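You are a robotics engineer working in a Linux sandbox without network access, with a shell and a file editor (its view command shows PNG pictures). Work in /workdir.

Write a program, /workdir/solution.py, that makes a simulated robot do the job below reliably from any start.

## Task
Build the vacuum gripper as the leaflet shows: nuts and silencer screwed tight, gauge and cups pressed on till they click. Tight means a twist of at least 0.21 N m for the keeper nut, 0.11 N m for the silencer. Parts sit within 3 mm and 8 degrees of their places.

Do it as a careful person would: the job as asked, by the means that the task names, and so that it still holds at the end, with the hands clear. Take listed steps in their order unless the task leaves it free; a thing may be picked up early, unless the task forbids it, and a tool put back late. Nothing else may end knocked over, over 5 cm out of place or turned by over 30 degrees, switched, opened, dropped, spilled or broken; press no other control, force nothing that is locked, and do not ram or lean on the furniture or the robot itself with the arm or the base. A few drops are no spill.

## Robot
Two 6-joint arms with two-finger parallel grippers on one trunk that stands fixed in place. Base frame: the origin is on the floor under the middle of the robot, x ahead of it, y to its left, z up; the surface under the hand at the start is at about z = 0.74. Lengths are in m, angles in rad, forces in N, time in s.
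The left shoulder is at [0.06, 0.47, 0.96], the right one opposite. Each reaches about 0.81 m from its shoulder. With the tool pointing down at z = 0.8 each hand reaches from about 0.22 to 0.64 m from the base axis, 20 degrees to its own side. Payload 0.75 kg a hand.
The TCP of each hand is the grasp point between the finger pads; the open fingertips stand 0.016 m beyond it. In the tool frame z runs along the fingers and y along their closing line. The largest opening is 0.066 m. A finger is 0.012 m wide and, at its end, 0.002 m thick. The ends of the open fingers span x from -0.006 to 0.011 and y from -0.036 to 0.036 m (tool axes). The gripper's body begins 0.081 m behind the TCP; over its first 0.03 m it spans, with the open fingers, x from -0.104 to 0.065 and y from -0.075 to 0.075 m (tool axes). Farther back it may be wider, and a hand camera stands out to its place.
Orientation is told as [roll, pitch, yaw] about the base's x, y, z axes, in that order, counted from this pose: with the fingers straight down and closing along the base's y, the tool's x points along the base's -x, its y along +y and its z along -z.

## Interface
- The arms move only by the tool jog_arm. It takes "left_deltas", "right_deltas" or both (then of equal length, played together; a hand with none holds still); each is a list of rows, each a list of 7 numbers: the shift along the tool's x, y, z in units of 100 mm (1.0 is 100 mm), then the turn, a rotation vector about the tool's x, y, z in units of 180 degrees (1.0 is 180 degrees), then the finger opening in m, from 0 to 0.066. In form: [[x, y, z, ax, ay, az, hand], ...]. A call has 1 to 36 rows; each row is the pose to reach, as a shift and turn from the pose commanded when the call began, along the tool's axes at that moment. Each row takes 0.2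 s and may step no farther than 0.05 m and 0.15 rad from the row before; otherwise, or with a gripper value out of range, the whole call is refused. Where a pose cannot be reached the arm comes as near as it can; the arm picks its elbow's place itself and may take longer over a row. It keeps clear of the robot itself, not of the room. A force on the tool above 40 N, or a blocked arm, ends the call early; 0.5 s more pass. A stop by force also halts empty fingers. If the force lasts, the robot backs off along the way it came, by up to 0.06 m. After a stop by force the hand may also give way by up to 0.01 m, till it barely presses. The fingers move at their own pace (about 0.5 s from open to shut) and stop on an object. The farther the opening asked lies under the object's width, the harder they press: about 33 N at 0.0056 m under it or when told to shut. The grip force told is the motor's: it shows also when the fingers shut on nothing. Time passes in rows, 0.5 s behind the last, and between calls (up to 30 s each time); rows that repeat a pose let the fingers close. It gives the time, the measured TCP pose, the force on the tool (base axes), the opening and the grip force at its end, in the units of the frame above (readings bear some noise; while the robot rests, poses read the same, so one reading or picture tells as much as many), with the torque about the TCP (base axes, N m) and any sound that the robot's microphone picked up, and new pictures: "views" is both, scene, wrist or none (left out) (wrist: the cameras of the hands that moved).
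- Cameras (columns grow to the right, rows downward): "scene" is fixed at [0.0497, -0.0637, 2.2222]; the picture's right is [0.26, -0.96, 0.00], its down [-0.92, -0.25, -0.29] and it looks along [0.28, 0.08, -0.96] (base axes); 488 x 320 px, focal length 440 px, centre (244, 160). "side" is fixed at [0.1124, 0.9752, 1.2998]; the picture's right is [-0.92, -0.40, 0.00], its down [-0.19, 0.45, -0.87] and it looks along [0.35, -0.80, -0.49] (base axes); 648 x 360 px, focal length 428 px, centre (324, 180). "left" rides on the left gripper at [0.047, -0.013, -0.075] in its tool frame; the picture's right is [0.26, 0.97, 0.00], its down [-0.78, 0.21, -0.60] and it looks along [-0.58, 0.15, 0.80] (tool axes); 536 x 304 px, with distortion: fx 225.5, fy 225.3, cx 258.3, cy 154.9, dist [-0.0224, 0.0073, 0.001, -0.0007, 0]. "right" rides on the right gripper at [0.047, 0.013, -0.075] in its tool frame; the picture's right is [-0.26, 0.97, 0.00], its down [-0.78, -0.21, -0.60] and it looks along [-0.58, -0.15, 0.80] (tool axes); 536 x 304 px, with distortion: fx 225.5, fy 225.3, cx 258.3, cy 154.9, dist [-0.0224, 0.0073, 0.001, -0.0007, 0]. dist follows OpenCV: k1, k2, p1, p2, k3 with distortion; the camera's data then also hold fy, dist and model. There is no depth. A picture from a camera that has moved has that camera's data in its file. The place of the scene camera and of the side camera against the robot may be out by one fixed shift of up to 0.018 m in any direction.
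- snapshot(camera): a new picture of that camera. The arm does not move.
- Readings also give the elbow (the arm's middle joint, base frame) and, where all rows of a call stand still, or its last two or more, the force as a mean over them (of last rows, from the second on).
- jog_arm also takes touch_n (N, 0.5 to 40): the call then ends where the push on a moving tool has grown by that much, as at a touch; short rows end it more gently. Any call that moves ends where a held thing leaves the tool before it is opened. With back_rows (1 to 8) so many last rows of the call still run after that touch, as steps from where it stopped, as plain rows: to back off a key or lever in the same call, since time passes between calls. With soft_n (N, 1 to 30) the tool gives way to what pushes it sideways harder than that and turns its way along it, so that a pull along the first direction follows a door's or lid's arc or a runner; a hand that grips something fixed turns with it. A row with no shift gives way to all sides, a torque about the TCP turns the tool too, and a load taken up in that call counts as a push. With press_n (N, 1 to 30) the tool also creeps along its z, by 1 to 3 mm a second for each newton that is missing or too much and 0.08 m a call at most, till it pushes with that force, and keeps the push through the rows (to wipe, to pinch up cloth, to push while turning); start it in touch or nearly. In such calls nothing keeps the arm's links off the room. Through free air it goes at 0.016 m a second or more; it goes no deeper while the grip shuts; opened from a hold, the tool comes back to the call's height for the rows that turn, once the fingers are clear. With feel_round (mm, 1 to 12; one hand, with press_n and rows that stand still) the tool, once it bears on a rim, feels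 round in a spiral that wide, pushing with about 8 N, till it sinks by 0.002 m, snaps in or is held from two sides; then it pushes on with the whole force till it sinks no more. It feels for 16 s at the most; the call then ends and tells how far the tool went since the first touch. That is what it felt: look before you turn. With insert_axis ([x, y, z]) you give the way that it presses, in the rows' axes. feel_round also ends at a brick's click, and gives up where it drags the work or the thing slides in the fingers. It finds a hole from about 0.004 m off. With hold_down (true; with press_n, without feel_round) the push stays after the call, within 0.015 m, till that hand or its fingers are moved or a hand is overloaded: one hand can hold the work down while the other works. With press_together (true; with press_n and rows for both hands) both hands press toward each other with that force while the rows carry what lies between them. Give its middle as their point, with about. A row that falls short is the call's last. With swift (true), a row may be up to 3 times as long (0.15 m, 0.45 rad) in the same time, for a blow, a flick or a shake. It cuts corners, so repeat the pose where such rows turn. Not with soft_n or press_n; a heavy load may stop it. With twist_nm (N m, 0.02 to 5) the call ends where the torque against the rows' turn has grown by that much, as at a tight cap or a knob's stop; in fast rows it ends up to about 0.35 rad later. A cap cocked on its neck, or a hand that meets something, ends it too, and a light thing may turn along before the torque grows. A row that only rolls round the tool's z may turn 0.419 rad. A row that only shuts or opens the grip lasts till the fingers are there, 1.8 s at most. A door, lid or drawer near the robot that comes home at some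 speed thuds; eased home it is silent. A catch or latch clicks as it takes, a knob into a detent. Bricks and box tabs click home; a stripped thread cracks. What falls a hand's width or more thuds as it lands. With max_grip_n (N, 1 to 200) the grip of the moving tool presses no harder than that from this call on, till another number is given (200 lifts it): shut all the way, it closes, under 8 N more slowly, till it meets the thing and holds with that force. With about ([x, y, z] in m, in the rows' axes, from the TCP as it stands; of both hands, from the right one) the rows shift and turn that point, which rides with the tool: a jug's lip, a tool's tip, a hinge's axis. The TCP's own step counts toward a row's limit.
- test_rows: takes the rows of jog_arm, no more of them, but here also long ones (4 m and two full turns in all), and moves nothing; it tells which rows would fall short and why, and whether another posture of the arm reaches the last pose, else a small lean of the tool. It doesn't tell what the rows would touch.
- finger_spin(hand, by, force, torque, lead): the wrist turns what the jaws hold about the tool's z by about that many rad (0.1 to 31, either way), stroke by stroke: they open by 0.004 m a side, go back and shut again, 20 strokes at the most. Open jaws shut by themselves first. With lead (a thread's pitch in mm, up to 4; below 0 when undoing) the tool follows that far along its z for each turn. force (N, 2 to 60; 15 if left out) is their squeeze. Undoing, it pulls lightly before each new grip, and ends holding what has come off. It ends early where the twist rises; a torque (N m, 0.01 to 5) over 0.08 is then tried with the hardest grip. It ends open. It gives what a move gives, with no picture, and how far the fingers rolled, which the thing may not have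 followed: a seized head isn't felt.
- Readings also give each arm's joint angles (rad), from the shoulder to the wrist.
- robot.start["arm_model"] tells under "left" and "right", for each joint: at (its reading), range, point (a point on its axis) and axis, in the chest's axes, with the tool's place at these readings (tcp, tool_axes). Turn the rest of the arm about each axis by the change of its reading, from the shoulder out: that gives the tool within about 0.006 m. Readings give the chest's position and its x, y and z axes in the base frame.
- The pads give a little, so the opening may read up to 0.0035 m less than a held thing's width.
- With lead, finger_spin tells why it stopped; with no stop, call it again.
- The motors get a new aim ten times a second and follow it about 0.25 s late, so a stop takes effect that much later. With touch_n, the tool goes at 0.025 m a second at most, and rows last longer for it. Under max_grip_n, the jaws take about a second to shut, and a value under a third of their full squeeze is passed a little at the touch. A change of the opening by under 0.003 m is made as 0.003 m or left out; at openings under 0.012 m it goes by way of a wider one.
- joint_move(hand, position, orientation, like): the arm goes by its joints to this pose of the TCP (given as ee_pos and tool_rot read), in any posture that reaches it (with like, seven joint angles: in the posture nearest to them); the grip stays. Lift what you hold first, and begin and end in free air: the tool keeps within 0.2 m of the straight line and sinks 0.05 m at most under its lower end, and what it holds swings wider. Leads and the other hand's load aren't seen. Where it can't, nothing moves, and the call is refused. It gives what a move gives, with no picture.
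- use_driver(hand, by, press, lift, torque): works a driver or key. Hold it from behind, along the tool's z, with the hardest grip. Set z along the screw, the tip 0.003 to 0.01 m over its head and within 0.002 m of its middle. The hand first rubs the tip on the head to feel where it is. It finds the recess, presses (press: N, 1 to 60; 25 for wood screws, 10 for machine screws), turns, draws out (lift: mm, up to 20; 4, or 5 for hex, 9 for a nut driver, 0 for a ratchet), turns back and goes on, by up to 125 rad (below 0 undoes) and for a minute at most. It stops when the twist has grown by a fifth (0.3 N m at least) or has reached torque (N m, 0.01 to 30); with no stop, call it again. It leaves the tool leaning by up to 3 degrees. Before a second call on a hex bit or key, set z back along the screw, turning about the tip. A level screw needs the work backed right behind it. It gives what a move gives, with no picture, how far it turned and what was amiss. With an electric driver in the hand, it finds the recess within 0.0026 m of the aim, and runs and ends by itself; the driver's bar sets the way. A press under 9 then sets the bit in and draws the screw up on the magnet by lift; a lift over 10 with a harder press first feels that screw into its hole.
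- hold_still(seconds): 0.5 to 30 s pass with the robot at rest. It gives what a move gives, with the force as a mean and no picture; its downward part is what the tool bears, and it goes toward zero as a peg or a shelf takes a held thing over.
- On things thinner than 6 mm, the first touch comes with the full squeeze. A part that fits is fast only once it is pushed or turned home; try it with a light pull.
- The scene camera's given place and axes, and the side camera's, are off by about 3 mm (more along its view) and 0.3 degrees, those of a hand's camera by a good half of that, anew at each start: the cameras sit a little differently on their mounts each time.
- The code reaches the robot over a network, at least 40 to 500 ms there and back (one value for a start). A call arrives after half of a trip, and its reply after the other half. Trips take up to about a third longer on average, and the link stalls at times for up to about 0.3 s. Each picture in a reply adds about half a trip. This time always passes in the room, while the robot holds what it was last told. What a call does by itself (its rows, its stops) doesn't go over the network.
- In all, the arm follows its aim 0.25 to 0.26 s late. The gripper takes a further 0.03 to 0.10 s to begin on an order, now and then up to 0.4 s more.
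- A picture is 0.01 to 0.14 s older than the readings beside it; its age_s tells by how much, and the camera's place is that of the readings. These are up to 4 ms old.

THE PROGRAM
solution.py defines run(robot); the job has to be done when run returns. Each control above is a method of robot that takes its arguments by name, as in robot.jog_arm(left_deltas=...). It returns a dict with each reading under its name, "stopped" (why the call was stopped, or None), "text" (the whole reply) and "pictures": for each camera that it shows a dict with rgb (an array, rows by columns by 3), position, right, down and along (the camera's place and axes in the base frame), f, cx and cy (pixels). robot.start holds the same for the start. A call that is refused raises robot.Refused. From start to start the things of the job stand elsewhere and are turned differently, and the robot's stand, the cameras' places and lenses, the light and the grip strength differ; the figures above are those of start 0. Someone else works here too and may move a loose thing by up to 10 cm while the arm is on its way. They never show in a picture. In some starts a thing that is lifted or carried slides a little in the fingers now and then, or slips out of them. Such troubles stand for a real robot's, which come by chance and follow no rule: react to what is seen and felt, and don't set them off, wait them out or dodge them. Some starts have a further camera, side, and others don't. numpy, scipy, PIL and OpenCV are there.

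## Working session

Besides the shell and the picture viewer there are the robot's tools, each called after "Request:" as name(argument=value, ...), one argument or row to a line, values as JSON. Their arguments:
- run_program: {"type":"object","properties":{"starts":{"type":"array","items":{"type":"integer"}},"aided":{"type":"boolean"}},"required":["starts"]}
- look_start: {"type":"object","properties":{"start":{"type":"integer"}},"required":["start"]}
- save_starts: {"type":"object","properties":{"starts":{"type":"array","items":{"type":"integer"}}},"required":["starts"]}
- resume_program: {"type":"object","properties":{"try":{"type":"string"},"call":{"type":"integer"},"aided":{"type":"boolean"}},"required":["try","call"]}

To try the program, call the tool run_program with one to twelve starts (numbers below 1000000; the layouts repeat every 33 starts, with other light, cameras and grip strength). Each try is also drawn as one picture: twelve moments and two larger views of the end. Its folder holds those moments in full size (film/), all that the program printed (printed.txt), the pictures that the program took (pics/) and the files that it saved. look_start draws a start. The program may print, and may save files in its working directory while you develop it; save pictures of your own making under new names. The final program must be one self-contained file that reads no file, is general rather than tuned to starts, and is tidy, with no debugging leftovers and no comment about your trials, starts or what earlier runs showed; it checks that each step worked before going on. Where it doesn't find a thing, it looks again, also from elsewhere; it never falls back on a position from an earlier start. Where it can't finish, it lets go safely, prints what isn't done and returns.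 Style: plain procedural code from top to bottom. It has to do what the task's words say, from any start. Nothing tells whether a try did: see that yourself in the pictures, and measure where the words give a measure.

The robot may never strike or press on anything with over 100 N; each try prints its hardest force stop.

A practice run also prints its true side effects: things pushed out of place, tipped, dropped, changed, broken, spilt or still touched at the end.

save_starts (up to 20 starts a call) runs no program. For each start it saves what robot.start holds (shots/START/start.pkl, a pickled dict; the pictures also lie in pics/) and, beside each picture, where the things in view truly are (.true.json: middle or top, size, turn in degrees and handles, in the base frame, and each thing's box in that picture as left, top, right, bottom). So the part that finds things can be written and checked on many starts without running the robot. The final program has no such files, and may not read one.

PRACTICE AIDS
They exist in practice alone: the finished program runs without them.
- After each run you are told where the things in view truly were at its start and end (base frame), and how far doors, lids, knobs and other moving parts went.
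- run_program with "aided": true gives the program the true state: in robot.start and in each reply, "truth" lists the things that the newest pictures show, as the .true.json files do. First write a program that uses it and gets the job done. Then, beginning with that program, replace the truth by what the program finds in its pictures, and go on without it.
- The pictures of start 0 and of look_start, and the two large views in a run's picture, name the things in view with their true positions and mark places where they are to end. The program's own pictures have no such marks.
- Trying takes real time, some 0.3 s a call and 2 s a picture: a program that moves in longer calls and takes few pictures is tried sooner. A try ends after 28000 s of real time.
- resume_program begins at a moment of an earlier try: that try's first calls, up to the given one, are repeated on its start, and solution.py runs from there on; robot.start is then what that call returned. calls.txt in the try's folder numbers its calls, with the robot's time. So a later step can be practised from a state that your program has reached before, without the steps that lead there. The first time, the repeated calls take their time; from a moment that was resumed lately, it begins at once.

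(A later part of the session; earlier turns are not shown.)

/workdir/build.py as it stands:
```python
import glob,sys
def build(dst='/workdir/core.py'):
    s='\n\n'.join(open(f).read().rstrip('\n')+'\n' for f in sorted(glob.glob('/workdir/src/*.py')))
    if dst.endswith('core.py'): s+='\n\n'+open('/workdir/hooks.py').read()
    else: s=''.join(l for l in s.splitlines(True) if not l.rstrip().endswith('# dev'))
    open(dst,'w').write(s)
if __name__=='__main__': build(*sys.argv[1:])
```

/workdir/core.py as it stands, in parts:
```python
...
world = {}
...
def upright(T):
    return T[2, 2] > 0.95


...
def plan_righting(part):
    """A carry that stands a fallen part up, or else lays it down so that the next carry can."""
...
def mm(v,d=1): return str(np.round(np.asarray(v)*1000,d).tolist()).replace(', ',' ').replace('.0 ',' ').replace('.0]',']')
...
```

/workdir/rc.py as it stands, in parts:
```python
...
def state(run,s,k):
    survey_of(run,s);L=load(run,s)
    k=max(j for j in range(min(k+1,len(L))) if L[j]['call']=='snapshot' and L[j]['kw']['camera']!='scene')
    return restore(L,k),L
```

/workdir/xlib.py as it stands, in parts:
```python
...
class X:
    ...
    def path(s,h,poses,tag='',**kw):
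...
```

```bash
cd /workdir && cat src/g_survey.py src/h_handle.py
```

```text
# ------------------------------------------------------------ finding the parts

def find_table(view):
    """Notes the outline of the table's top, which may go on in the shade of the robot's stand."""
    grid = level_grid([0.5, 0.0], 0.9)
    blue = cv2.morphologyEx(np.uint8(from_above(view, SHADE["table"], grid) > 0.6), cv2.MORPH_OPEN, np.ones((5, 5)))
    _, labels, stats, _ = cv2.connectedComponentsWithStats(cv2.dilate(blue, np.ones((7, 7))))
    top = grid[(labels == 1 + np.argmax(stats[1:, cv2.CC_STAT_AREA])) & (blue > 0)]
    top = np.vstack([top, top[top[:, 0] < 0.215] * [0, 1, 1] + [0.17, 0, 0]])
    world["table"] = cv2.approxPolyDP(cv2.convexHull(np.float32(top[:, :2])), 0.004, True)[:, 0].astype(float)


def find_plate(view):
    """The plate's pose as the scene camera has it, or None. Its ends are told apart by the brass: a nipple at one, a ring at the other."""
    back, fits = inverse(view["T"]), []
    spread = spread_in(back[:3, :3], [0.005, 0.005, 0.008], [0, 0, 0.05])
    circle = 0.0115 * np.array([about_z(a)[:, 0] for a in np.arange(12) * math.pi / 6])
    for _, T in seek(view, MANIFOLD, [0.45, 0.0], 0.5, 3)[:2]:
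        for half_turn in (0, math.pi):
            found = fit(view, PLATE, back @ pose([*T[:2, 3], PLATE_TOP], T[:3, :3] @ about_z(half_turn)), spread, (), 4)
            if found and found["match"] > 0.3:
                T = view["T"] @ found["T"]
                ends = [sample(view["rgb"], pixels(view, apply(found["T"], size * circle + [0, y, 0.006]))).mean(0) @ [1, 0, -1]
                        for y in (0.118, -0.118) for size in (0.25, 1)]
                fits.append((found["count"] * (1 + 0.3 * np.sign(np.dot(ends, [1, -1, -1, 1]))), T))
    return max(fits, key=lambda f: f[0])[1] if fits else None


def find_furniture(view):
    """Notes the robot's stand, the leaflet, which leans back from its front edge, and the rail."""
    world["furniture"], world["covers"] = [block(pose(np.zeros(3)), 0.173, 0.6, 0, 0.885)], []
    grid = level_grid([0.5, 0.0], 0.8) + 0.012 * UP
    things = np.uint8((from_above(view, SHADE["any"], grid) > 0.6) & (inset(grid) > 0.01))
    things = cv2.morphologyEx(cv2.medianBlur(things, 5), cv2.MORPH_OPEN, np.ones((31, 21)))
    count, labels, stats, _ = cv2.connectedComponentsWithStats(things)
    if count > 1:
        sheet = grid[labels == 1 + np.argmax(stats[1:, cv2.CC_STAT_AREA])]
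        edge = np.array([sheet[sheet[:, 1] == y][0] for y in np.unique(sheet[:, 1])])
        lines = [(about_z(a), x) for a in np.arange(-0.7, 0.7, 0.01) for x in (edge @ about_z(a))[::5, 0]]
        R, x = max(lines, key=lambda line: np.exp(-((edge @ line[0][:, 0] - line[1]) / 0.004) ** 2).sum())
        along = (edge @ R)[abs(edge @ R[:, 0] - x) < 0.008, 1]
        front, half = pose(R @ [x, (along.min() + along.max()) / 2, TABLE], R), np.ptp(along) / 2 + 0.002
        world["furniture"] += [block(front @ at_mm(96 + 13 * k, 0), 0.1, half + 0.006, 0, TABLE + 0.0225 * (k + 1)) for k in range(14)]
        world["covers"].append((apply(front, [(x, y, z) for y in (-half, half) for x, z in ((-0.002, 0), (0.155, 0.27), (0.25, 0))]), SHADE))
    cover_furniture(view)
    for score, T in seek(view, RAIL, [0.45, 0.0], 0.75, 3)[:1]:
        if score > 0.3:
            world["furniture"].append(block(T, 0.023, 0.103, 0, TABLE + 0.022))
            world["covers"].append((apply(T, RAIL["corners"] * [1.15, 1.03, 1]), ["grey", "white"]))


def loose_parts(kind):
    held = [arm["held"] for arm in world["arms"]]
    return [part for part in world["parts"] if part["kind"] is kind and not part["built"] and all(part is not other for other in held)]


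def middle_of(part):
    return apply(part["T"], part["kind"]["height"] / 2 * UP)


def give_up_place(part):
    """Takes note that a part is not where it was thought to be."""
    say("GONE", part["kind"]["name"], mm(middle_of(part), 0))  # dev
    world["empty"].append((part["kind"], middle_of(part)))
    part.update(hint=middle_of(part), T=None, seen=False)


def cover_furniture(view):
    for points, materials in world["covers"]:
        cover(view, points, materials)
    for y in (118, -118):
        cover(view, apply(world["plate"] @ at_mm(0, y), box_corners(13, 13, 0, 10)), ["bronze", "orange"])


def survey_scene(view):
    """Finds the loose parts in the scene camera's picture, but keeps what a hand's camera saw where the picture bears it out."""
    cover(view, apply(shifted(world["plate"], (TABLE - PLATE_TOP) * UP), MANIFOLD["corners"]), ["grey", "white", "black", "any"])
    find_furniture(view)
    cover_furniture(view)
    for part in world["parts"]:
        if part["T"] is not None and not part["built"] and not (part["seen"] and colour_fit(view, part["kind"], part["T"], 0.005)[0] > 0.2):
            part.update(hint=middle_of(part), T=None, seen=False)
    for part in world["parts"]:
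        if part["T"] is not None:
            cover(view, apply(part["T"], part["kind"]["corners"]))
    for kind in KINDS.values():
        for least in (0.45, 0.25) if sum(other is kind for other, _ in world["empty"]) < 2 else (0.75,):
            survey_kind(view, kind, least)


def survey_kind(view, kind, least):
    """Gives the lost parts of a kind the places where the scene camera's picture shows their colours with at least this score."""
    lost = [part for part in loose_parts(kind) if part["T"] is None]
    for _, T in seek(view, kind, [0.45, 0.0], 0.75, len(lost) + 4) if lost else ():
        score, T = colour_fit(view, kind, T)
        tried = any(other is kind and np.linalg.norm(T[:2, 3] - point[:2]) < 0.025 for other, point in world["empty"])
        near = min(np.linalg.norm(T[:2, 3] - arm["shoulder"][:2]) for arm in world["arms"]) < 0.8
        if lost and score > least and near and not tried and (kind["name"] in world["handled"] or floor_under(T[:3, 3]) == TABLE):
            if not kind["round"]:
                spread = spread_in(view["T"][:3, :3].T, [0.004, 0.004, 0], [0, 0, 0.08])
                found = fit(view, kind["model"], inverse(view["T"]) @ T, spread)
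                T = view["T"] @ found["T"] if found else T
            say("scene", kind["name"], "%.2f" % score, mm(T[:3, 3], 0), "%.1f" % T[2, 2])  # dev
            lost.sort(key=lambda part: -np.linalg.norm(part.get("hint", UP)[:2] - T[:2, 3]))
            lost[-1]["score"] = score  # dev
            lost.pop().update(T=T, seen=False)
            cover(view, apply(T, kind["corners"]))


def loose_bodies(view, skip=None):
    """The loose parts near the camera, which may hide things from it."""
    near = [part for part in world["parts"] if part["T"] is not None and not part["built"] and part is not skip
            and np.linalg.norm((part["T"] - view["T"])[:3, 3]) < 0.25]
    return [(shape, inverse(view["T"]) @ part["T"] @ local) for part in near for shape, local in part["kind"]["model"]]


def sight_part(view, part, guesses, doubt):
    """Fits a loose part to a hand's picture near each guess of its pose; gives the best fit, with its pose under 'place', or None."""
    kind, back, fits = part["kind"], inverse(view["T"]), []
    for T in guesses:
        on_plate = floor_under(T[:3, 3]) > TABLE
        yaw = 0 if kind["round"] and abs(T[2, 2]) > 0.95 else (40 if kind["round"] else 10) * doubt
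        spread = spread_in(back[:3, :3], [doubt, doubt, 0.004 if on_plate else 0.0015], [0.025 if on_plate else 0.004] * 2 + [yaw])
        fixed = [(shape, back @ world["plate"] @ local) for shape, local in world["built"]]
        found = fit(view, kind["model"], back @ T, spread, fixed + loose_bodies(view, part), 4)
        if found:
            place = view["T"] @ found["T"]
            fits.append(dict(found, place=place, colour=colour_fit(view, kind, place)[0]))
    found = max(fits, key=lambda f: f["match"] + 0.5 * f["colour"] - 0.005 * f["surprise"], default=None)
    say("  part", kind["name"], fs(found), found and "c%.2f" % found["colour"], found and "up%.2f" % found["place"][2, 2])  # dev
    show(view, [(kind["model"], found["T"])] if found else [], "part")  # dev
    least = 0.45 if found and upright(found["place"]) else 0.52
    return found if found and found["match"] > least and found["count"] > 12 and found["match"] + 0.5 * found["colour"] > 0.6 else None


def recognise(view, part, centre, radius):
    """Looks for a part around centre in a hand's picture, however it lies, and notes its pose; gives whether it was found."""
    kind = part["kind"]
    others = [other for other in world["parts"] if other is not part and other["T"] is not None]
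    clash = lambda T, other: np.linalg.norm((apply(T, kind["height"] / 2 * UP) - middle_of(other))[:2]) < 0.3 * (kind["width"] + other["kind"]["width"]) + 0.003
    cover_furniture(view)
    guesses = [T for T in [part["T"]] if T is not None] + [T for score, T in seek(view, kind, centre, radius, 5) if score > 0.12][:20]
    for x, y in dict(STEPS)[kind["name"]]:
        seat = world["plate"] @ at_mm(x, y, kind["seat"])
        if np.linalg.norm(seat[:2, 3] - centre[:2]) < radius:
            guesses = [shifted(seat, height * UP) for height in np.arange(0, kind["entry"] + 0.002, 0.009)] + guesses
    guesses = [T for T in guesses if not any(clash(T, other) for other in others if other["kind"] is kind or other["seen"] > other["built"])]
    found = sight_part(view, part, guesses[:12], 0.007)
    if found:
        part.update(T=found["place"], seen=True)
        for other in others:
            if not other["built"] and not other["seen"] and clash(part["T"], other):
                other["T"] = None
    return bool(found)


def look_at(point, distance, twist):
    """A picture of point from a hand's camera, from the side that twist asks for; None where no arm gets there."""
    skin, rows, options = hand_skin(OPEN), blocks(), []
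    for arm in world["arms"]:
        for heading in np.linspace(-1.2, 1.2, 7):
            for lean in (-0.3, -0.1, 0.1, 0.3, 0.5):
                R = hand_axes(bearing(arm, point) + heading, lean)
                T = pose(point - R @ apply(arm["mount"], distance * UP), R)
                if strain(arm, T) < math.inf and clearance(T, skin, rows) > 0.015:
                    options.append((strain(arm, T) + abs(heading - twist) + 2 * (lean + 0.2) ** 2 + 0.5 * parked(arm), arm, T))
    if not options:
        return None
    _, arm, T = min(options, key=lambda option: option[0])
    make_way(arm)
    arm["grip"] = OPEN
    travel(arm, solve(arm, T))
    view = look(arm)
    if floor_under(point) > TABLE:
        sight_plate(view, loose_bodies(view))
    return view


def inspect(part):
    """Looks closely at where a part is thought to be, from several sides if need be."""
    point = middle_of(part)
    for distance, twist in ((0.17, 0.0), (0.2, 1.2), (0.2, -1.2)):
        view = look_at(point, distance, twist)
        if view and recognise(view, part, point, 0.04):
            return
    give_up_place(part)


def sweep(kind):
    """Looks for the lost parts of a kind with the hands' cameras: where they last were, and then all over the table."""
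    places = [np.array([x, y, TABLE]) for y in np.arange(-0.45, 0.6, 0.18) for x in (0.3, 0.47, 0.64)]
    lost = [part for part in loose_parts(kind) if part["T"] is None]
    stops = [(np.array([*part["hint"][:2], floor_under(part["hint"])]), twist) for part in lost if "hint" in part for twist in (0.0, 1.0, -1.0)]
    near = stops[0][0] if stops else world["plate"][:3, 3]
    stops += [(place, 0.0) for place in sorted(places, key=lambda place: np.linalg.norm(place - near)) if inset(place) > 0]
    for point, twist in stops:
        view = look_at(point, 0.24, twist) if lost else None
        while view and lost and recognise(view, lost[-1], point, 0.14):
            lost.pop()


def survey(kind):
    """Looks over the table with the arms out of the way, and makes sure of the parts of this kind."""
    make_way()
    view = take_picture("scene")
    view["T"] = shifted(view["T"], world["shift"])
    survey_scene(view)
    sweep(kind)
# --------------------------------------------------------- taking and placing

def sight_held(view):
    """Fits the held part to the picture, first as it was gripped and then as if it had slid, and notes how it lies."""
    arm = view["arm"]
    back, kind = inverse(arm["mount"]), arm["held"]["kind"]
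    T, fits = back @ arm["in hand"], []
    for shift, angle, tries in ((0.0007, 0.005, 0), (0.0025, 0.06, 3), (0.005, 0.15, 4)):
        if len(fits) < 2 or max(f["match"] if f else 0 for f in fits) < 0.45:
            spread = spread_in(back[:3, :3], [shift, 0.0008, shift], [0.004, angle, 0.004])
            spread[:3] += np.cross(spread[3:].T, T[:3, 3] - apply(back, GRIP)).T
            fits.append(fit(view, kind["model"], T, spread, (), tries))
    found = max(zip(fits, (0, 0.12, 0.15)), key=lambda f: f[0]["match"] - f[1] if f[0] else 0)[0]
    say("  held", *["%s |" % fs(f) for f in fits], "SLID" * (found is not fits[0]), found and change(arm["in hand"], arm["mount"] @ found["T"]))  # dev
    if found and found["match"] > 0.42:
        arm["in hand"] = arm["mount"] @ found["T"]
        return found
    return None


def held_pose(arm):
    return hand_pose(arm) @ arm["in hand"]


def steer(arm, T, tip, slack):
    """Brings the tool's point tip to its place under T, and turns the tool only where it is off by more than slack."""
    here = hand_pose(arm)
    if apart(here, T)[1] > slack and solve(arm, T) is not None:
        return move(arm, [solve(arm, T)], 0.06)
    return slide(arm, apply(T, tip) - apply(here, tip), tip, rest=1)


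def approach(arm, part, frame, grip, shut=False):
    """Brings the hand to a part by sight, open round it unless shut."""
    kind, back = part["kind"], inverse(grip)
    make_way(arm)
    part["T"], arm["grip"] = frame, 0.0 if shut else min(OPEN, kind["width"] + 0.02)
    travel(arm, raised(arm, frame @ back, (frame @ back)[2, 3] + 0.045))
    rise, doubt = 0.045, 0.005
    for _ in range(7):
        view = look(arm)
        found = sight_part(view, part, [part["T"]], doubt)
        if found:
            part.update(T=found["place"], seen=True)
        elif rise:
            recognise(view, part, part["T"][:3, 3], 0.03) or give_up_place(part)
            raise Trouble("the %s is not as it was seen" % kind["name"])
        goal, doubt = part["T"] @ back, 0.001
        moved = apart(goal, frame @ back)[0]
        if moved > 0.03 or (moved > 0.012 and stance_cost(arm, goal, hand_skin(arm["grip"]), blocks(part), 0.03) == math.inf):
            raise Trouble("the %s has moved" % kind["name"])
        miss, askew = apply(goal, GRIP) - apply(hand_pose(arm), GRIP), apart(hand_pose(arm), goal)[1]
        say("approach", kind["name"], "miss", mm(miss), "turn", mm(askew, 0), "off", mm((part["T"] - frame)[:3, 3]))  # dev
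        if np.linalg.norm(miss) < 0.0013:
            break
        if rise < 0.04 or askew < 0.05:
            rise = 0.018 if rise > 0.04 else 0.0
        steer(arm, shifted(goal, rise * UP), GRIP, 0.05 if rise > 0.04 else 1)


def close_on(arm, part):
    """Shuts the fingers, which square the part between them."""
    kind = part["kind"]
    set_grip(arm, 0)
    if arm["opening"] > kind["width"] + 0.001:
        set_grip(arm, 0, 3)
    say("closed", mm(arm["opening"]))  # dev
    if not -0.004 < arm["opening"] - kind["width"] < 0.002:
        part["seen"] = False
        if arm["opening"] > 0.01:
            give_up_place(part)
        raise Trouble("the fingers did not close on the %s" % kind["name"])
    lies = inverse(hand_pose(arm)) @ part["T"]
    x, z = np.array([0, np.sign(lies[1, 0]), 0]), unit(lies[:3, 2] * [1, 0, 1])
    R, pinch = np.column_stack([x, np.cross(z, x), z]), apply(inverse(lies), GRIP) * [0, 1, 1]
    arm["in hand"] = pose(GRIP - R @ pinch, R)
    arm["held"], arm["hold"] = part, arm["opening"]
    part.update(T=None, fast=False)
    world["handled"].add(kind["name"])


def take(carry):
    """Grips a loose part as planned and lifts it."""
    arm, part = carry["arm"], carry["part"]
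    approach(arm, part, carry["from"], carry["grip"])
    close_on(arm, part)
    slide(arm, 0.03 * UP, GRIP, 0.06)
    sight_held(look(arm))


def tow(carry):
    """Hooks the shut fingers into a bar's hole and draws it over the table."""
    arm, part = carry["arm"], carry["part"]
    approach(arm, part, carry["from"], carry["grip"], True)
    part.update(T=towed(part["T"], carry["tow"])[-1], seen=False)
    slide(arm, carry["tow"], GRIP, 0.04, rest=1)
    say("TOWED", mm(hand_pose(arm)[:3, 3]), *forces(arm))  # dev
    slide(arm, -0.003 * unit(carry["tow"]), GRIP, rest=1)
    slide(arm, 0.04 * UP, GRIP, 0.06)
    inspect(part)


def let_go(arm, T, margin):
    """Opens the hand on the part at T and rises from it."""
    part, arm["held"] = arm["held"], None
    part.update(T=T, seen=False)
    set_grip(arm, arm["opening"] + margin + 0.001)
    anchor(arm)
    slide(arm, 0.03 * UP, GRIP, 0.06)


def set_down(arm, frame):
    """Puts the held part on the table, as frame has it."""
    part = arm["held"]
    corners = part["kind"]["corners"]
    above = frame @ inverse(arm["in hand"])
    travel(arm, raised(arm, above, above[2, 3] + 0.02))
    sight_held(look(arm))
    if apart(held_pose(arm), frame)[1] > 0.06:
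        steer(arm, shifted(frame, 0.02 * UP) @ inverse(arm["in hand"]), GRIP, 0)
    for clear, speed, free in ((0.004, 0.03, True), (-0.003, 0.015, False)):
        lowest = min(apply(held_pose(arm), corners)[:, 2].min(), apply(hand_pose(arm), hand_skin(arm["opening"]))[:, 2].min() + 0.002)
        slide(arm, free * (frame - held_pose(arm))[:3, 3] * [1, 1, 0] + (TABLE + clear - lowest) * UP, GRIP, speed, rest=1, free=free)
    say("set down", mm(held_pose(arm)[:3, 3]), mm(held_pose(arm)[:3, 2], 0), *forces(arm))  # dev
    T = shifted(frame, (held_pose(arm) - frame)[:3, 3] * [1, 1, 0])
    let_go(arm, T, 0.012)
    view = look(arm)
    found = sight_part(view, part, [T], 0.003)
    if found:
        part.update(T=found["place"], seen=True)
    elif not recognise(view, part, T[:3, 3], 0.08):
        give_up_place(part)


def put_away(arm):
    """Sets the held part down at the best free place, as near to upright as the hand can turn it."""
    part, grips = arm["held"], [(0.0, arm["in hand"])]
    kind, rows = part["kind"], blocks()
    for rests in (kind["rests"][:1], kind["rests"][1:]):
        spots = [spot @ rest for spot in free_spots(part, [arm], 8) for rest in rests]
        puts = [put for spot in spots for put in stances(arm, kind, spot, grips, 0.012, rows).values()]
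        if puts:
            return set_down(arm, min(puts, key=lambda put: put[0] + 3 * np.linalg.norm((put[1] - hand_pose(arm))[:2, 3]))[1])
    T = held_pose(arm)
    spot = min(free_spots(part, [arm], 8), key=lambda spot: np.linalg.norm((spot - T)[:2, 3]))
    R = about_z(bearing(arm, spot[:3, 3]) - bearing(arm, T[:3, 3])) @ T[:3, :3]
    return set_down(arm, pose(spot[:3, 3] - UP * (kind["corners"] @ R[2]).min(), R))


def recover():
    """Frees the hands after a trouble."""
    for arm in world["arms"]:
        part, arm["held"] = arm["held"], None
        if part and set_grip(arm, 0, 3) and arm["opening"] > 0.004:
            arm["held"], arm["hold"] = part, arm["opening"]
            put_away(arm)
        elif part:
            part.update(T=None, seen=False, hint=held_pose(arm)[:3, 3])
            say("DROPPED", mm(part["hint"]))  # dev
        elif arm["grip"] == 0:
            set_grip(arm, arm["opening"] + 0.014)
        if not parked(arm) and hand_pose(arm)[2, 3] < TRAVEL:
            slide(arm, 0.03 * UP, GRIP, 0.06, free=False)
            anchor(arm)
```

```bash
cd /workdir && cat src/i_fit.py src/j_job.py; cat hooks.py; cat rc.py
```

```text
# ------------------------------------------------------- pushing and screwing

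PUSH = {"loose": 8, "tight": 16, "snap": 24, "thread": 4}
PITCH = {"nut": 0.00125, "silencer": 0.0015}
TWIST = {"nut": 0.3, "silencer": 0.2}
SWAY = 0.0025 * np.array([(1, 0, 0), (-1, 0, 0), (0, 1, 0), (0, -1, 0), (0, 0, 0)])


def offer(arm, local):
    """Looks at the held part and the plate; gives the part's pose, the pose that it is to have, and whether both were seen."""
    view, kind = look(arm), arm["held"]["kind"]
    held = sight_held(view)
    T = inverse(arm["mount"]) @ arm["in hand"]
    found = sight_plate(view, [(shape, T @ place) for shape, place in kind["model"]] + loose_bodies(view))
    show(view, [(kind["model"], T)] + ([(world["built"], found["T"])] if found else []), "offer")  # dev
    goal, T = held_pose(arm) @ inverse(view["T"] @ T) @ world["plate"] @ local, held_pose(arm)
    if kind["round"]:
        goal = goal @ pose(np.zeros(3), about_z(yaw_of(inverse(goal) @ T)))
    say("offer", fs(found), "miss", mm(goal[:3, 3] - T[:3, 3]), "turn", mm(turn_vector(goal[:3, :3] @ T[:3, :3].T), 0), truth_of(kind["name"], T[:3, 3]))  # dev
    return T, goal, np.array([bool(held), bool(found)])


def line_up(arm, frame):
    """Brings the held part to just above where it enters its seat, frame; gives the tool's pose for the part when home."""
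    kind, local = arm["held"]["kind"], inverse(world["plate"]) @ frame
    rise, slack = (0.018, 0.035) if kind["round"] else (0.028, 0.012)
    travel(arm, solve(arm, shifted(frame, (kind["entry"] + rise) * UP) @ inverse(arm["in hand"])))
    sightings = np.zeros(2)
    for k in range(10):
        T, goal, seen = offer(arm, local)
        sightings += seen
        if k > 0 and not sightings.all():
            raise Trouble("the %s is not seen" % ("plate" if sightings[0] else kind["name"]))
        if rise < 0.004 and np.linalg.norm((goal - T)[:2, 3]) < 0.0005 + 0.0001 * max(0, k - 4):
            break
        turning = k < 6 and apart(T, goal)[1] > slack * (1 if rise > 0.01 and k < 3 else 2.5)
        rise = max(rise, 0.012) if turning else 0.008 if rise > 0.01 else 0.003
        steer(arm, shifted(goal, (kind["entry"] + rise) * UP) @ inverse(arm["in hand"]), arm["in hand"][:3, 3], 0 if turning else 1)
    return shifted(hand_pose(arm), (goal - held_pose(arm))[:3, 3])


def height_over(arm, home):
    return apply(hand_pose(arm), GRIP)[2] - apply(home, GRIP)[2]


def press(arm, home, force, limit, depth, sways=0):
    """Sinks along the upright line through the tool's pose home, pushing from force up to limit (N) where it is held up,
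    till it is depth below home or clicks; then eases off. Up to sways times it sways to all sides, which frees a part jammed askew."""
    trim, height, still, world["heard"] = np.zeros(3), height_over(arm, home), 0, ""
    swayed, off = math.inf, (apply(hand_pose(arm), GRIP) - apply(home, GRIP)) * [1, 1, 0]
    for _ in range(40):
        trim = np.clip(trim - 0.5 * off, -0.003, 0.003)
        T = shifted(home, (height - 0.0015) * UP + trim)
        if still and sways and (height < swayed - 0.0005 or height > 0.002):
            sways, swayed, still = sways - 1, height, -1
            reply = bear(arm, [shifted(T, d) for d in np.repeat(SWAY, 2, 0)], 0.85 * force)
            say("sway")  # dev
        else:
            reply = bear(arm, [T], force)
        sunk, height = height - height_over(arm, home), height_over(arm, home)
        off = (apply(hand_pose(arm), GRIP) - apply(home, GRIP)) * [1, 1, 0]
        say("press %.1f h" % force, mm(height), "d", change(shifted(home, height * UP), hand_pose(arm)), *forces(arm))  # dev
        still = still + 1 if sunk < 0.0004 and force >= limit else 0
        if reply["stopped"] or height < -depth or still > 1 or clicked() or np.linalg.norm(off) > (0.005 if force > 9 else 0.008):
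            break
        force = min(limit, force + float(np.clip(2.5 - 1000 * sunk, -1, 2.5)) + 0.1 * force * (sunk < 0.0004))
    if not reply["stopped"] and limit > 5:
        bear(arm, [shifted(home, height * UP)] * 2, -1)


def clicked():
    return "snap" in world["heard"] or "click" in world["heard"]


def push_in(arm, home):
    """Pushes the held part as far home as the grip allows, or to where its thread begins; gives whether it went in."""
    part, foot = arm["held"], arm["in hand"][:3, 3]
    joint, entry = part["kind"]["joint"], part["kind"]["entry"]
    last = {"loose": 0.002, "thread": 0.009}.get(joint, entry - 0.003)
    for height in (max(entry - 0.007, last), last):
        if height_over(arm, home) > height + 0.002:
            slide(arm, (height - height_over(arm, home)) * UP, foot, 0.02, rest=1, free=False)
            say("entered", mm(height), mm(height_over(arm, home)), *forces(arm))  # dev
            if joint in ("loose", "thread") and height_over(arm, home) > height + 0.004:
                break
    press(arm, home, 3.0, PUSH[joint], {"tight": -0.001, "loose": 0.0}.get(joint, 0.002))
    part["fast"] = clicked()
    return part["fast"] or height_over(arm, home) < last + 0.001 * (joint == "loose")


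def push_top(arm, part, local):
    """From just above a part that stands in its seat, pushes it home with the shut fingertips on its top."""
    kind, seat = part["kind"], world["plate"] @ local
    tip = np.array([0.0025 - 0.006 * np.clip(hand_pose(arm)[2, 0] / 0.15, -1, 1), 0, 0.016])
    set_grip(arm, 0)
    slide(arm, apply(part["T"], (kind["height"] + 0.002) * UP) - apply(hand_pose(arm), tip), tip, rest=1)
    home = shifted(hand_pose(arm), apply(seat, kind["height"] * UP) - apply(hand_pose(arm), tip))
    press(arm, home, 4.0, {"loose": 10, "tight": 27, "snap": 31}[kind["joint"]], 0.007, 4)
    part["fast"] = clicked() or abs(height_over(arm, home)) < 0.0035
    say("TOP", mm(height_over(arm, home)), clicked())  # dev
    part["T"] = shifted(seat, max(0.0, height_over(arm, home)) * UP)
    anchor(arm)
    slide(arm, 0.015 * UP, GRIP, 0.06)
    set_grip(arm, kind["width"] + 0.02)
    sight_seated(arm, part, local)


def swing(arm, T, axis, angle, sink=0.0, pace=0.135, **options):
    """Turns the tool from T about the upright through axis while it sinks."""
    n = int(abs(angle) / pace) + 2
    steps = np.minimum(np.minimum(np.arange(n) + 0.6, n - np.arange(n) - 0.4), 1)
    path = [solve(arm, nudged(T, s * np.array([0, 0, -sink, 0, 0, angle]), axis)) for s in np.cumsum(steps) / steps.sum()]
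    return follow(arm, [q for q in path if q is not None] or [arm["q"] + arm["offsets"]], **options)


def seat_held(arm, seat):
    """Brings the held part into its seat and lets it go there."""
    part = arm["held"]
    kind, local = part["kind"], inverse(world["plate"]) @ seat
    for _ in range(3):
        seat = world["plate"] @ local
        put = seat_stances(arm, kind, seat, [(0.0, arm["in hand"])], blocks()).get(0)
        if not put:
            raise Trouble("the %s cannot be seated as it lies in the hand" % kind["name"])
        home = line_up(arm, put[1])
        if push_in(arm, home):
            break
        say("NOT IN")  # dev
        slide(arm, (kind["entry"] + 0.012 - height_over(arm, home)) * UP, GRIP, 0.04)
    else:
        raise Trouble("the %s does not go into its place" % kind["name"])
    height = height_over(arm, home)
    if kind["joint"] == "thread":
        arc = arc_of(arm, kind, seat, arm["in hand"], blocks())[0]
        swing(arm, shifted(home, height * UP), (home @ arm["in hand"])[:3, 3], -arc, pace=0.1, free=False, push=4, twist_nm=TWIST[kind["name"]])
    let_go(arm, shifted(world["plate"] @ local, max(0.0, height) * UP), 0.008)
    if sight_seated(arm, part, local) and kind["joint"] in ("tight", "snap") and on_seat(part, seat) and not part["fast"]:
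        push_top(arm, part, local)


def sight_seated(arm, part, local):
    """Looks at a part just let go on its seat, from elsewhere too if need be; gives whether the hand is still above it."""
    view = look(arm)
    sight_plate(view, loose_bodies(view))
    found = sight_part(view, part, [part["T"], world["plate"] @ local], 0.001)
    if found:
        part.update(T=found["place"], seen=True)
    else:
        inspect(part)
    say("SEATED", part["kind"]["name"], part["T"] is not None and mm((inverse(world["plate"]) @ part["T"] - local)[:3, 3]), truth_of(part["kind"]["name"], (world["plate"] @ local)[:3, 3]))  # dev
    return bool(found)


def on_seat(part, seat):
    """Whether a part stands over its seat, no higher than where it enters."""
    if part["T"] is None or not upright(part["T"]):
        return False
    x, y, z = apply(inverse(seat), part["T"][:3, 3])
    square = part["kind"]["round"] or abs(math.sin(yaw_of(part["T"]) - yaw_of(seat))) < 0.05
    return square and math.hypot(x, y) < 0.003 and -0.004 < z < part["kind"]["entry"] + 0.003


def is_home(part, seat, slack):
    return on_seat(part, seat) and part["T"][2, 3] < seat[2, 3] + slack and (part["kind"]["joint"] == "loose" or part["fast"])


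def push_again(part, seat):
    """Comes back to a part that stands too high in its seat, and pushes on its top."""
    kind, local, rows = part["kind"], inverse(world["plate"]) @ seat, blocks(part)
    grips = [(lean ** 2, grip_at([0, 0, kind["height"] + 0.01], lean)) for lean in LEANS]
    gets = [stances(arm, kind, seat, grips, -kind["width"], rows) for arm in world["arms"]]
    plan = cheapest(best_carry(arm, grips, get, get) for arm, get in zip(world["arms"], gets))
    if plan:
        approach(plan["arm"], part, pose(part["T"][:3, 3], plan["from"][:3, :3]), plan["grip"] @ at_mm(0, 0, -12))
        push_top(plan["arm"], part, local)


def screw_tight(part, seat):
    """Turns a part on its thread, stroke by stroke, till it stops two strokes in a row; gives whether it is down and tight."""
    kind, rows = part["kind"], blocks(part)
    pitch, twist = PITCH[kind["name"]] / (2 * math.pi), TWIST[kind["name"]]
    options = [(*arc_of(arm, kind, seat, grip, rows), cost + 0.5 * parked(arm), arm, grip) for arm in world["arms"] for cost, grip in grips_of(kind)]
    arc, frame, _, arm, grip = max(options, key=lambda option: option[0] - option[2] if option[0] else -math.inf)
    if not arc:
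        return False
    say("SCREW", arm["name"], "arc %.2f" % arc, "lean %.0f" % math.degrees(math.acos(min(1, -grip[2, 2]))))  # dev
    approach(arm, part, pose(part["T"][:3, 3], frame[:3, :3]), grip)
    first, total, looked, seated, stops = part["T"][2, 3], 0.0, 0.0, 0.0, 0
    while total < 50:
        start, arm["grip"] = hand_pose(arm), 0.0
        stroke, pace = (min(arc, 0.5), 0.05) if stops else (arc, 0.135)
        reply = swing(arm, start, part["T"][:3, 3], -stroke, pitch * stroke, pace, free=False, push=2, wait=1 + stops, twist_nm=twist)
        turned = (yaw_of(start) - yaw_of(hand_pose(arm)) + 0.5) % (2 * math.pi) - 0.5
        gripped = abs(arm["opening"] - kind["width"]) < 0.005
        say("turned %.2f of %.2f total %.1f" % (turned, stroke, total + turned), *forces(arm))  # dev
        stops = stops + 1 if "torque" in (reply["stopped"] or "") else 0
        total += max(turned, 0.4)
        part["T"][2, 3] = max(seat[2, 3], part["T"][2, 3] - pitch * turned)
        arm["grip"] = kind["width"] + 0.016
        if reply["stopped"]:
            set_grip(arm, arm["grip"])
            anchor(arm)
            slide(arm, apply(part["T"], [0, 0, kind["hold"]]) - apply(hand_pose(arm), GRIP), GRIP, rest=1)
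        goal = pose(part["T"][:3, 3], frame[:3, :3]) @ inverse(grip)
        swing(arm, nudged(goal, np.array([0, 0, 0, 0, 0, -turned]), part["T"][:3, 3]), part["T"][:3, 3], turned, wait=1)
        if total > looked + 3 or stops or not gripped:
            found = sight_part(look(arm), part, [part["T"]], 0.001)
            if found:
                part["T"][:3, 3] += 0.6 * (found["place"] - part["T"])[:3, 3]
                seated += (total - looked) * (part["T"][2, 3] < seat[2, 3] + 0.0007)
            elif not gripped:
                give_up_place(part)
                raise Trouble("the %s came off" % kind["name"])
            looked = total
            say("  at", mm((part["T"] - seat)[:3, 3]), "seated %.1f" % seated, truth_of(kind["name"], seat[:3, 3]))  # dev
        down = part["T"][2, 3] < seat[2, 3] + 0.0022
        if (stops > 1 and down) or stops > 3 or seated > 14 or (total > 16 and not down and part["T"][2, 3] > first - 0.0012):
            break
        miss = apply(part["T"], [0, 0, kind["hold"]]) - apply(hand_pose(arm), GRIP)
        if np.linalg.norm(miss) > (0.0015 if stops else 0.003):
            slide(arm, miss, GRIP, rest=1)
    slide(arm, 0.03 * UP, GRIP, 0.06)
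    return down and (stops > 1 or seated > 14)
# ------------------------------------------------------------------- the job

PLATE_VIEWS = [(-0.02, 0.03, 0.19, 0.0, 0.0), (0.0, 0.08, 0.09, 0.1, 0.9), (0.0, -0.03, 0.09, 0.3, -0.3), (-0.01, 0.09, 0.07, -0.1, -0.7)]


def learn(arm):
    """Looks at the plate from several sides, which tells how far the arm's readings are off; gives whether they agreed."""
    make_way(arm)
    for height in (0.0, 0.04, -0.02):
        seen, skin, rows = 0, hand_skin(OPEN), blocks()
        for x, y, z, lean, twist in PLATE_VIEWS:
            point = world["plate"][:3, 3] + [x, y * arm["side"], max(0.07, z + height)]
            inward = unit((arm["shoulder"] - point) * [1, 1, 0])
            poses = (pose(point + back * inward, hand_axes(bearing(arm, point) + twist * arm["side"], tilt))
                     for back in np.arange(0, 0.3, 0.02) for tilt in np.arange(lean, 0.46, 0.05))
            T = next((T for T in poses if stance_cost(arm, T, skin, rows, 0.03) < 1.8), None)
            if T is not None:
                travel(arm, solve(arm, T))
                found = sight_plate(look(arm), tries=6)
                seen += bool(found)
                say("learn", arm["name"], fs(found), mm(arm["offsets"], 0), mm(world["plate"][:3, 3]))  # dev
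        arm["learnt"] = seen > 2
        if arm["learnt"]:
            return True
        world["sightings"] = [sighting for sighting in world["sightings"] if sighting[0] is not arm]
        calibrate()
    return False


def get_ready(robot):
    """Finds the table and the plate, and sets both arms and the scene camera true by the plate."""
    world.update(robot=robot, arms=[make_arm(name, robot.start) for name in ("left", "right")], heard="", built=list(PLATE),
                 sightings=[], errors=np.zeros(len(DOUBT)), doubt=np.diag(DOUBT ** 2), empty=[], handled=set(), leeway=0.0, shift=np.zeros(3),
                 parts=[{"kind": kind, "T": None, "seen": False, "fast": False, "built": False} for kind in KINDS.values() for _ in range(kind["count"])])
    for arm in world["arms"]:
        move(arm, [raised(arm, hand_pose(arm), 0.97), PARK])
    for _ in range(3):
        view = take_picture("scene")
        find_table(view)
        plate = find_plate(view)
        if plate is not None:
            break
    else:
        raise Trouble("the plate is not found")
    view["T"] = shifted(view["T"], (PLATE_TOP - plate[2, 3]) * UP)
    world["plate"] = world["plate guess"] = pose([*plate[:2, 3], PLATE_TOP], plate[:3, :3])
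    survey_scene(view)
    if not all(learn(arm) for arm in world["arms"]):
        raise Trouble("a hand's camera does not find the plate")
    world["shift"] = (world["plate"] - plate)[:3, 3]
    say("shift", mm(world["shift"]))  # dev


def next_carry(kind, seat):
    """What to carry next toward this seat: a part that lies on the plate comes first; fallen ones and those hard to reach come last."""
    loose = [part for part in loose_parts(kind) if part["T"] is not None]
    in_the_way = [part for part in loose if floor_under(middle_of(part)) > TABLE][:1]
    loose = in_the_way or loose
    standing = [part for part in loose if upright(part["T"])]
    carry = None if in_the_way else plan_ahead()
    if carry is None and standing:
        carry = plan_part(standing, seat)
    for part in loose:
        if carry is None and not part["seen"] and not upright(part["T"]):
            inspect(part)
            return next_carry(kind, seat)
        if carry is None:
            carry = plan_righting(part) if not upright(part["T"]) else plan_nearer(part) if kind["round"] else plan_towing(part)
    return carry or next(filter(None, map(plan_clearing, loose)), None)


def work_on(kind, local, record):
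    """Does the next thing needed for a seat on the plate; gives the part once it is home there."""
    seat = world["plate"] @ local
    part = next((part for part in loose_parts(kind) if on_seat(part, seat)), None)
    if part and not part["seen"]:
        inspect(part)
    elif part and kind["joint"] != "thread" and is_home(part, seat, 0.0029 if record["pushes"] else 0.002):
        return part
    elif part and record["pushes"] < 2:
        record["pushes"] += 1
        if kind["joint"] != "thread":
            push_again(part, seat)
        elif screw_tight(part, seat):
            return part
    else:
        carry, record["pushes"] = next_carry(kind, seat), 0
        if carry is None:
            world["leeway"] = 0.002 * min(record["misses"], 3)
            record["misses"] += 1
            for part in loose_parts(kind):
                if part["T"] is not None and not part["seen"]:
                    inspect(part)
            raise Trouble("no %s is found that can be taken" % kind["name"])
        say("PLAN", kind["name"], mm(local[:2, 3], 0), carry["arm"]["name"], carry.get("final", "tow"), round(carry["cost"], 2), "lean", round(math.degrees(math.acos(min(1, -carry["grip"][2, 2])))), "from", mm(carry["from"][:3, 3], 0), "to", mm(carry["to"][:3, 3], 0))  # dev
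        if "tow" in carry:
            tow(carry)
        elif carry["final"]:
            take(carry)
            seat_held(carry["arm"], seat)
        else:
            take(carry)
            set_down(carry["arm"], carry["to"])
    return None


def fill_seat(kind, local, look_round):
    """Fits a part of this kind at its place on the plate, with fresh starts after troubles; gives whether it is home."""
    record = {"pushes": 0, "misses": 0}
    world["empty"], world["leeway"] = [], 0.0
    for _ in range(24):
        try:
            if look_round:
                recover()
                survey(kind)
            part, look_round = work_on(kind, local, record), any(part["T"] is None for part in loose_parts(kind))
            if part:
                part.update(T=world["plate"] @ local, built=True)
                world["built"] += [(shape, local @ place) for shape, place in kind["model"]]
                say("BUILT", kind["name"], mm(local[:2, 3], 0))  # dev
                return True
        except (Trouble, world["robot"].Refused) as trouble:
            print("Trying again: %s." % trouble)
            say("TROUBLE", trouble)  # dev
            look_round = True
        if record["misses"] > 4:
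            break
    return False


def clear_hands():
    for _ in range(3):
        try:
            recover()
            return make_way()
        except (Trouble, world["robot"].Refused) as trouble:
            print("While clearing the hands: %s." % trouble)


def run(robot):
    left = [(KINDS[name], x, y, k == 0) for name, places in STEPS for k, (x, y) in enumerate(places)]
    try:
        get_ready(robot)
    except (Trouble, robot.Refused) as trouble:
        print("Cannot begin: %s." % trouble)
    else:
        while left and fill_seat(left[0][0], at_mm(*left[0][1:3], left[0][0]["seat"]), left[0][3]):
            left.pop(0)
    if "furniture" in world:
        clear_hands()
    print("Not fitted: %s." % ", ".join(step[0]["name"] for step in left) if left else "The vacuum gripper is built.")
# development hooks
NAMES={'bronze filter':'filter','cup stem':'stem','keeper bar':'bar','ejector cartridge':'cartridge','bellows cup':'cup','keeper nut':'nut'}
import time
LOG=[];T0=time.time();SHOW=[True]
def say(*a):
    if not LOG: LOG.append(open('notes.txt','w'))
    print('%4.0f/%.0f #%d'%(world['reply']['time_s'] if 'reply' in world else 0,time.time()-T0,getattr(world.get('robot'),'n',0)),*a,file=LOG[0]);LOG[0].flush()
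def mm(v,d=1): return str(np.round(np.asarray(v)*1000,d).tolist()).replace(', ',' ').replace('.0 ',' ').replace('.0]',']')
def fs(f): return 'none' if not f else 'm%.2f n%.0f s%.0f'%(f['match'],f['count'],f['surprise'])
def change(A,B): return mm(B[:3,3]-A[:3,3])+mm(turn_vector(B[:3,:3]@A[:3,:3].T),0)
def draw(view,items,scale=2,others=(),gamma=0.7):
    im=(255*(view['rgb'].clip(0,255)/255)**gamma).astype(np.uint8)[...,::-1]
    im=cv2.resize(im,None,fx=scale,fy=scale,interpolation=cv2.INTER_CUBIC)
    for model,T in items:
        for u,v in (pixels(view,visible_edges(view,model,T,others)[0])+0.5)*scale-0.5:
            cv2.circle(im,(int(round(u*16)),int(round(v*16))),10,(0,255,255),-1,cv2.LINE_AA,4)
    return im
def show(view,items,name):
    if SHOW[0]: cv2.imwrite('%04d_%s.jpg'%(world['robot'].n,name),draw(view,items),[1,80])
def truth_of(name,p):
    r=getattr(world['robot'],'last',{});T=[t for t in r.get('truth') or [] if NAMES.get(t['name'],t['name'].split()[-1])==name]
    if not T: return ''
    t=min(T,key=lambda t:np.linalg.norm(np.array(t['centre'][:2])-p[:2]));return 'TRUE %s foot %s tilt %s yaw %s'%(mm(t['centre'][:2]),mm(t['foot_top_z'][0]),t['tilt'],t['yaw'])
def forces(arm):
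    r=world['reply'];n=arm['name'];return 'F',np.round(r.get(n+'_mean force') or r[n+'_force'],0).tolist(),'M',r[n+'_ft_torque'],'op',mm(arm['opening']),r['stopped'] or '',*[l for l in r['text'].split('\n') if any(w in l.lower() for w in('sound','click','crack','thud','heard','reach'))]
"""offline recognise test on logged wrist pictures"""
from sv import *
import copy
core.show=lambda *a:None
def restore(L,k):
    e=L[k];world['plate']=e['plate'];world['parts']=[dict(kind=KINDS[n],T=None if T is None else T.copy(),seen=sn,built=b,fast=f) for n,T,sn,b,f in e['parts']]
    world['built']=list(PLATE)+[(sh,inverse(e['plate'])@p['T']@pl) for p in world['parts'] if p['built'] for sh,pl in p['kind']['model']]
    j=k
    while 'left_joint angles' not in L[j]['r']: j-=1
    world['heard']='';note_reply(L[j]['r'])
    for a in world['arms']:
        s=e['arms'][a['name']];a.update(offsets=s['offsets'],mount=s['mount'],command=s['command'],way=s['way'],held=None)
    cam=e['kw']['camera'];arm=[a for a in world['arms'] if a['name']==cam][0]
    class R:
        def snapshot(s,camera): return e['r']
    world['robot']=R();return look(arm)
def cases(run,s):
    out=[];prev=''
    lines=open('/workdir/runs/%s_start%d/notes.txt'%(run,s)).read().split('\n')
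    for a,b in zip(lines,lines[1:]):
        if ' PLAN ' in a and ' part ' in b: out.append((int(re.search(r'#(\d+)',b)[1])-1,b.split('part ')[1].split()[0],np.array(re.search(r'from \[(.*?)\]',a)[1].split(),float)/1000))
    return out
if __name__=='__main__':
  run=sys.argv[1];rng=np.random.default_rng(0)
  for s in map(int,sys.argv[2:]):
    survey_of(run,s);L=load(run,s);res=[]
    for k,name,p in cases(run,s)[::2]+([(768,'silencer',np.array([0.787,0.364,0.74]))] if (run,s)==('023',125) else []):
        v=restore(L,k);part=min([q for q in world['parts'] if q['kind']['name']==name and q['T'] is not None],key=lambda q:np.linalg.norm(q['T'][:3,3]-p))
        ref=sight_part(v,part,[part['T']],0.006);part['T']=shifted(part['T'],rng.normal(size=3)*[.01,.01,0]);t=time.time()
        ok=recognise(v,part,middle_of(part),0.04)
        res.append('%s:%s'%(name[:3],'none' if not ok else 'noref' if not ref else '%.0f%s'%(1000*np.linalg.norm((part['T']-ref['place'])[:3,3]),'' if upright(part['T']) else 'LYING'))+'/%.0fs'%(time.time()-t))
    print(s,*res,flush=True)
def state(run,s,k):
    survey_of(run,s);L=load(run,s)
    k=max(j for j in range(min(k+1,len(L))) if L[j]['call']=='snapshot' and L[j]['kw']['camera']!='scene')
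    return restore(L,k),L
```

```bash
cd /workdir && python build.py && cat > /tmp/t149.py <<'EOF'
import sys; sys.path.insert(0,'/workdir')
from rc import *
v,L=state('025',149,251)
for p in world['parts']:
    if p['kind']['name']=='filter': print(p['built'],p['seen'],None if p['T'] is None else (mm(p['T'][:3,3]),round(p['T'][2,2],2)))
fl=[p for p in world['parts'] if p['kind']['name']=='filter' and p['T'] is not None and not upright(p['T'])]
for lw in (0,0.002,0.004,0.006):
    world['leeway']=lw
    for p in fl:
        t=time.time();c=plan_righting(p)
        print(lw,mm(p['T'][:3,3]),None if c is None else (c['cost'],c['arm']['name'],mm(c['to'][:3,3]),round(c['to'][2,2],2)),time.time()-t)
EOF
python /tmp/t149.py; grep -n "filter" runs/025_start149/notes.txt | tail -40
```

```text
True True ('[529.3 24.9 772.6]', np.float64(1.0))
True True ('[530.8 165 772.7]', np.float64(1.0))
False True ('[451.2 165.8 772.4]', np.float64(1.0))
False True ('[560.6 263.8 745.9]', np.float64(0.0))
0 [560.6 263.8 745.9] (np.float64(5.019361215946041), 'left', '[465 400 747]', np.float64(0.0)) 2.243299722671509
0.002 [560.6 263.8 745.9] (np.float64(4.409893931243136), 'left', '[465 400 747]', np.float64(0.0)) 2.294374465942383
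0.004 [560.6 263.8 745.9] (np.float64(4.033464129043782), 'left', '[465 400 747]', np.float64(0.0)) 2.110686779022217
0.006 [560.6 263.8 745.9] (np.float64(3.7860682405306596), 'left', '[495 400 747]', np.float64(-0.0)) 2.0500941276550293
123: 171/207 #88 approach filter miss [-1 0.3 -0.5] turn 12.0 off [9.2 -0.9 -0.6]
144: 202/264 #113   part filter m0.78 n45 s0 c0.53 up1.00
145: 202/264 #113 SEATED filter [-0.1 -0.4 -0.9] TRUE [525 170] foot 772.0 tilt 2 yaw -158.0
162: 226/301 #133   part filter m0.74 n45 s0 c0.68 up1.00
163: 226/301 #133 SEATED filter [0.3 0 -0.3] TRUE [525 170] foot 772.0 tilt 0 yaw -158.0
164: 226/301 #133 BUILT filter [40 70]
165: 226/302 #133 PLAN filter [40 -70] left True 1.14 lean 30 from [466 407 740] to [529 25 773]
166: 234/310 #135   part filter m0.87 n72 s3 c0.79 up1.00
167: 234/310 #135 approach filter miss [7.3 -0.2 -47.1] turn 5.0 off [7.8 -2.1 -0]
168: 237/314 #137   part filter m0.90 n91 s0 c0.97 up1.00
169: 237/314 #137 approach filter miss [1.7 -1.1 -17.8] turn 11.0 off [7.8 -2.2 0.3]
170: 240/317 #139   part filter m0.95 n96 s0 c0.93 up1.00
171: 240/317 #139 approach filter miss [-0.2 -0.4 0.7] turn 12.0 off [7.9 -2.4 -0]
194: 276/373 #166   part filter m0.81 n50 s0 c0.52 up1.00
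195: 276/373 #166 SEATED filter [-0.1 0 -0.2] TRUE [525 30] foot 772.0 tilt 0 yaw 144.0
210: 299/410 #184   part filter m0.78 n47 s0 c0.48 up1.00
211: 299/410 #184 SEATED filter [0.1 -0.2 -0] TRUE [525 30] foot 772.0 tilt 1 yaw 144.0
212: 299/410 #184 BUILT filter [40 -70]
213: 299/411 #184 PLAN filter [-40 70] left True 0.78 lean 0 from [561 286 740] to [451 166 773]
214: 305/416 #186   part filter m0.37 n28 s0 c0.65 up1.00
215: 305/418 #186   part filter m0.91 n56 s1 c0.96 up0.00
216: 305/418 #186 TROUBLE the filter is not as it was seen
227: 314/429 #189 scene filter 0.83 [659 373 740] 1.0
232: 314/431 #189 PLAN filter [-40 70] left True 1.47 lean 20 from [659 373 740] to [451 166 773]
233: 324/438 #191   part filter m0.84 n71 s2 c0.87 up1.00
234: 324/438 #191 approach filter miss [2.3 -4.9 -50.2] turn 8.0 off [5 -4.9 -0.4]
235: 327/442 #193   part filter m0.90 n86 s0 c0.81 up1.00
236: 327/442 #193 approach filter miss [0.8 -2.6 -16.7] turn 11.0 off [5.1 -5.3 -1.1]
237: 329/445 #195   part filter m0.92 n92 s2 c0.78 up1.00
238: 329/445 #195 approach filter miss [0.4 -0.5 -0.9] turn 8.0 off [6.1 -4.5 -0.3]
265: 367/507 #226   part filter m0.80 n54 s1 c0.68 up1.00
266: 367/507 #226 SEATED filter [0.1 -0.4 4.4] TRUE [445 170] foot 777.0 tilt 0 yaw -69.0
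289: 398/557 #251   part filter m0.81 n54 s0 c0.52 up1.00
290: 398/557 #251 SEATED filter [-0.1 -0.1 0.1] TRUE [445 170] foot 772.0 tilt 1 yaw -68.0
291: 398/557 #251 BUILT filter [-40 70]
292: 398/558 #251 TROUBLE no filter is found that can be taken
307: 406/569 #254 TROUBLE no filter is found that can be taken
322: 406/576 #255 TROUBLE no filter is found that can be taken
337: 406/584 #256 TROUBLE no filter is found that can be taken
352: 406/589 #257 TROUBLE no filter is found that can be taken
```

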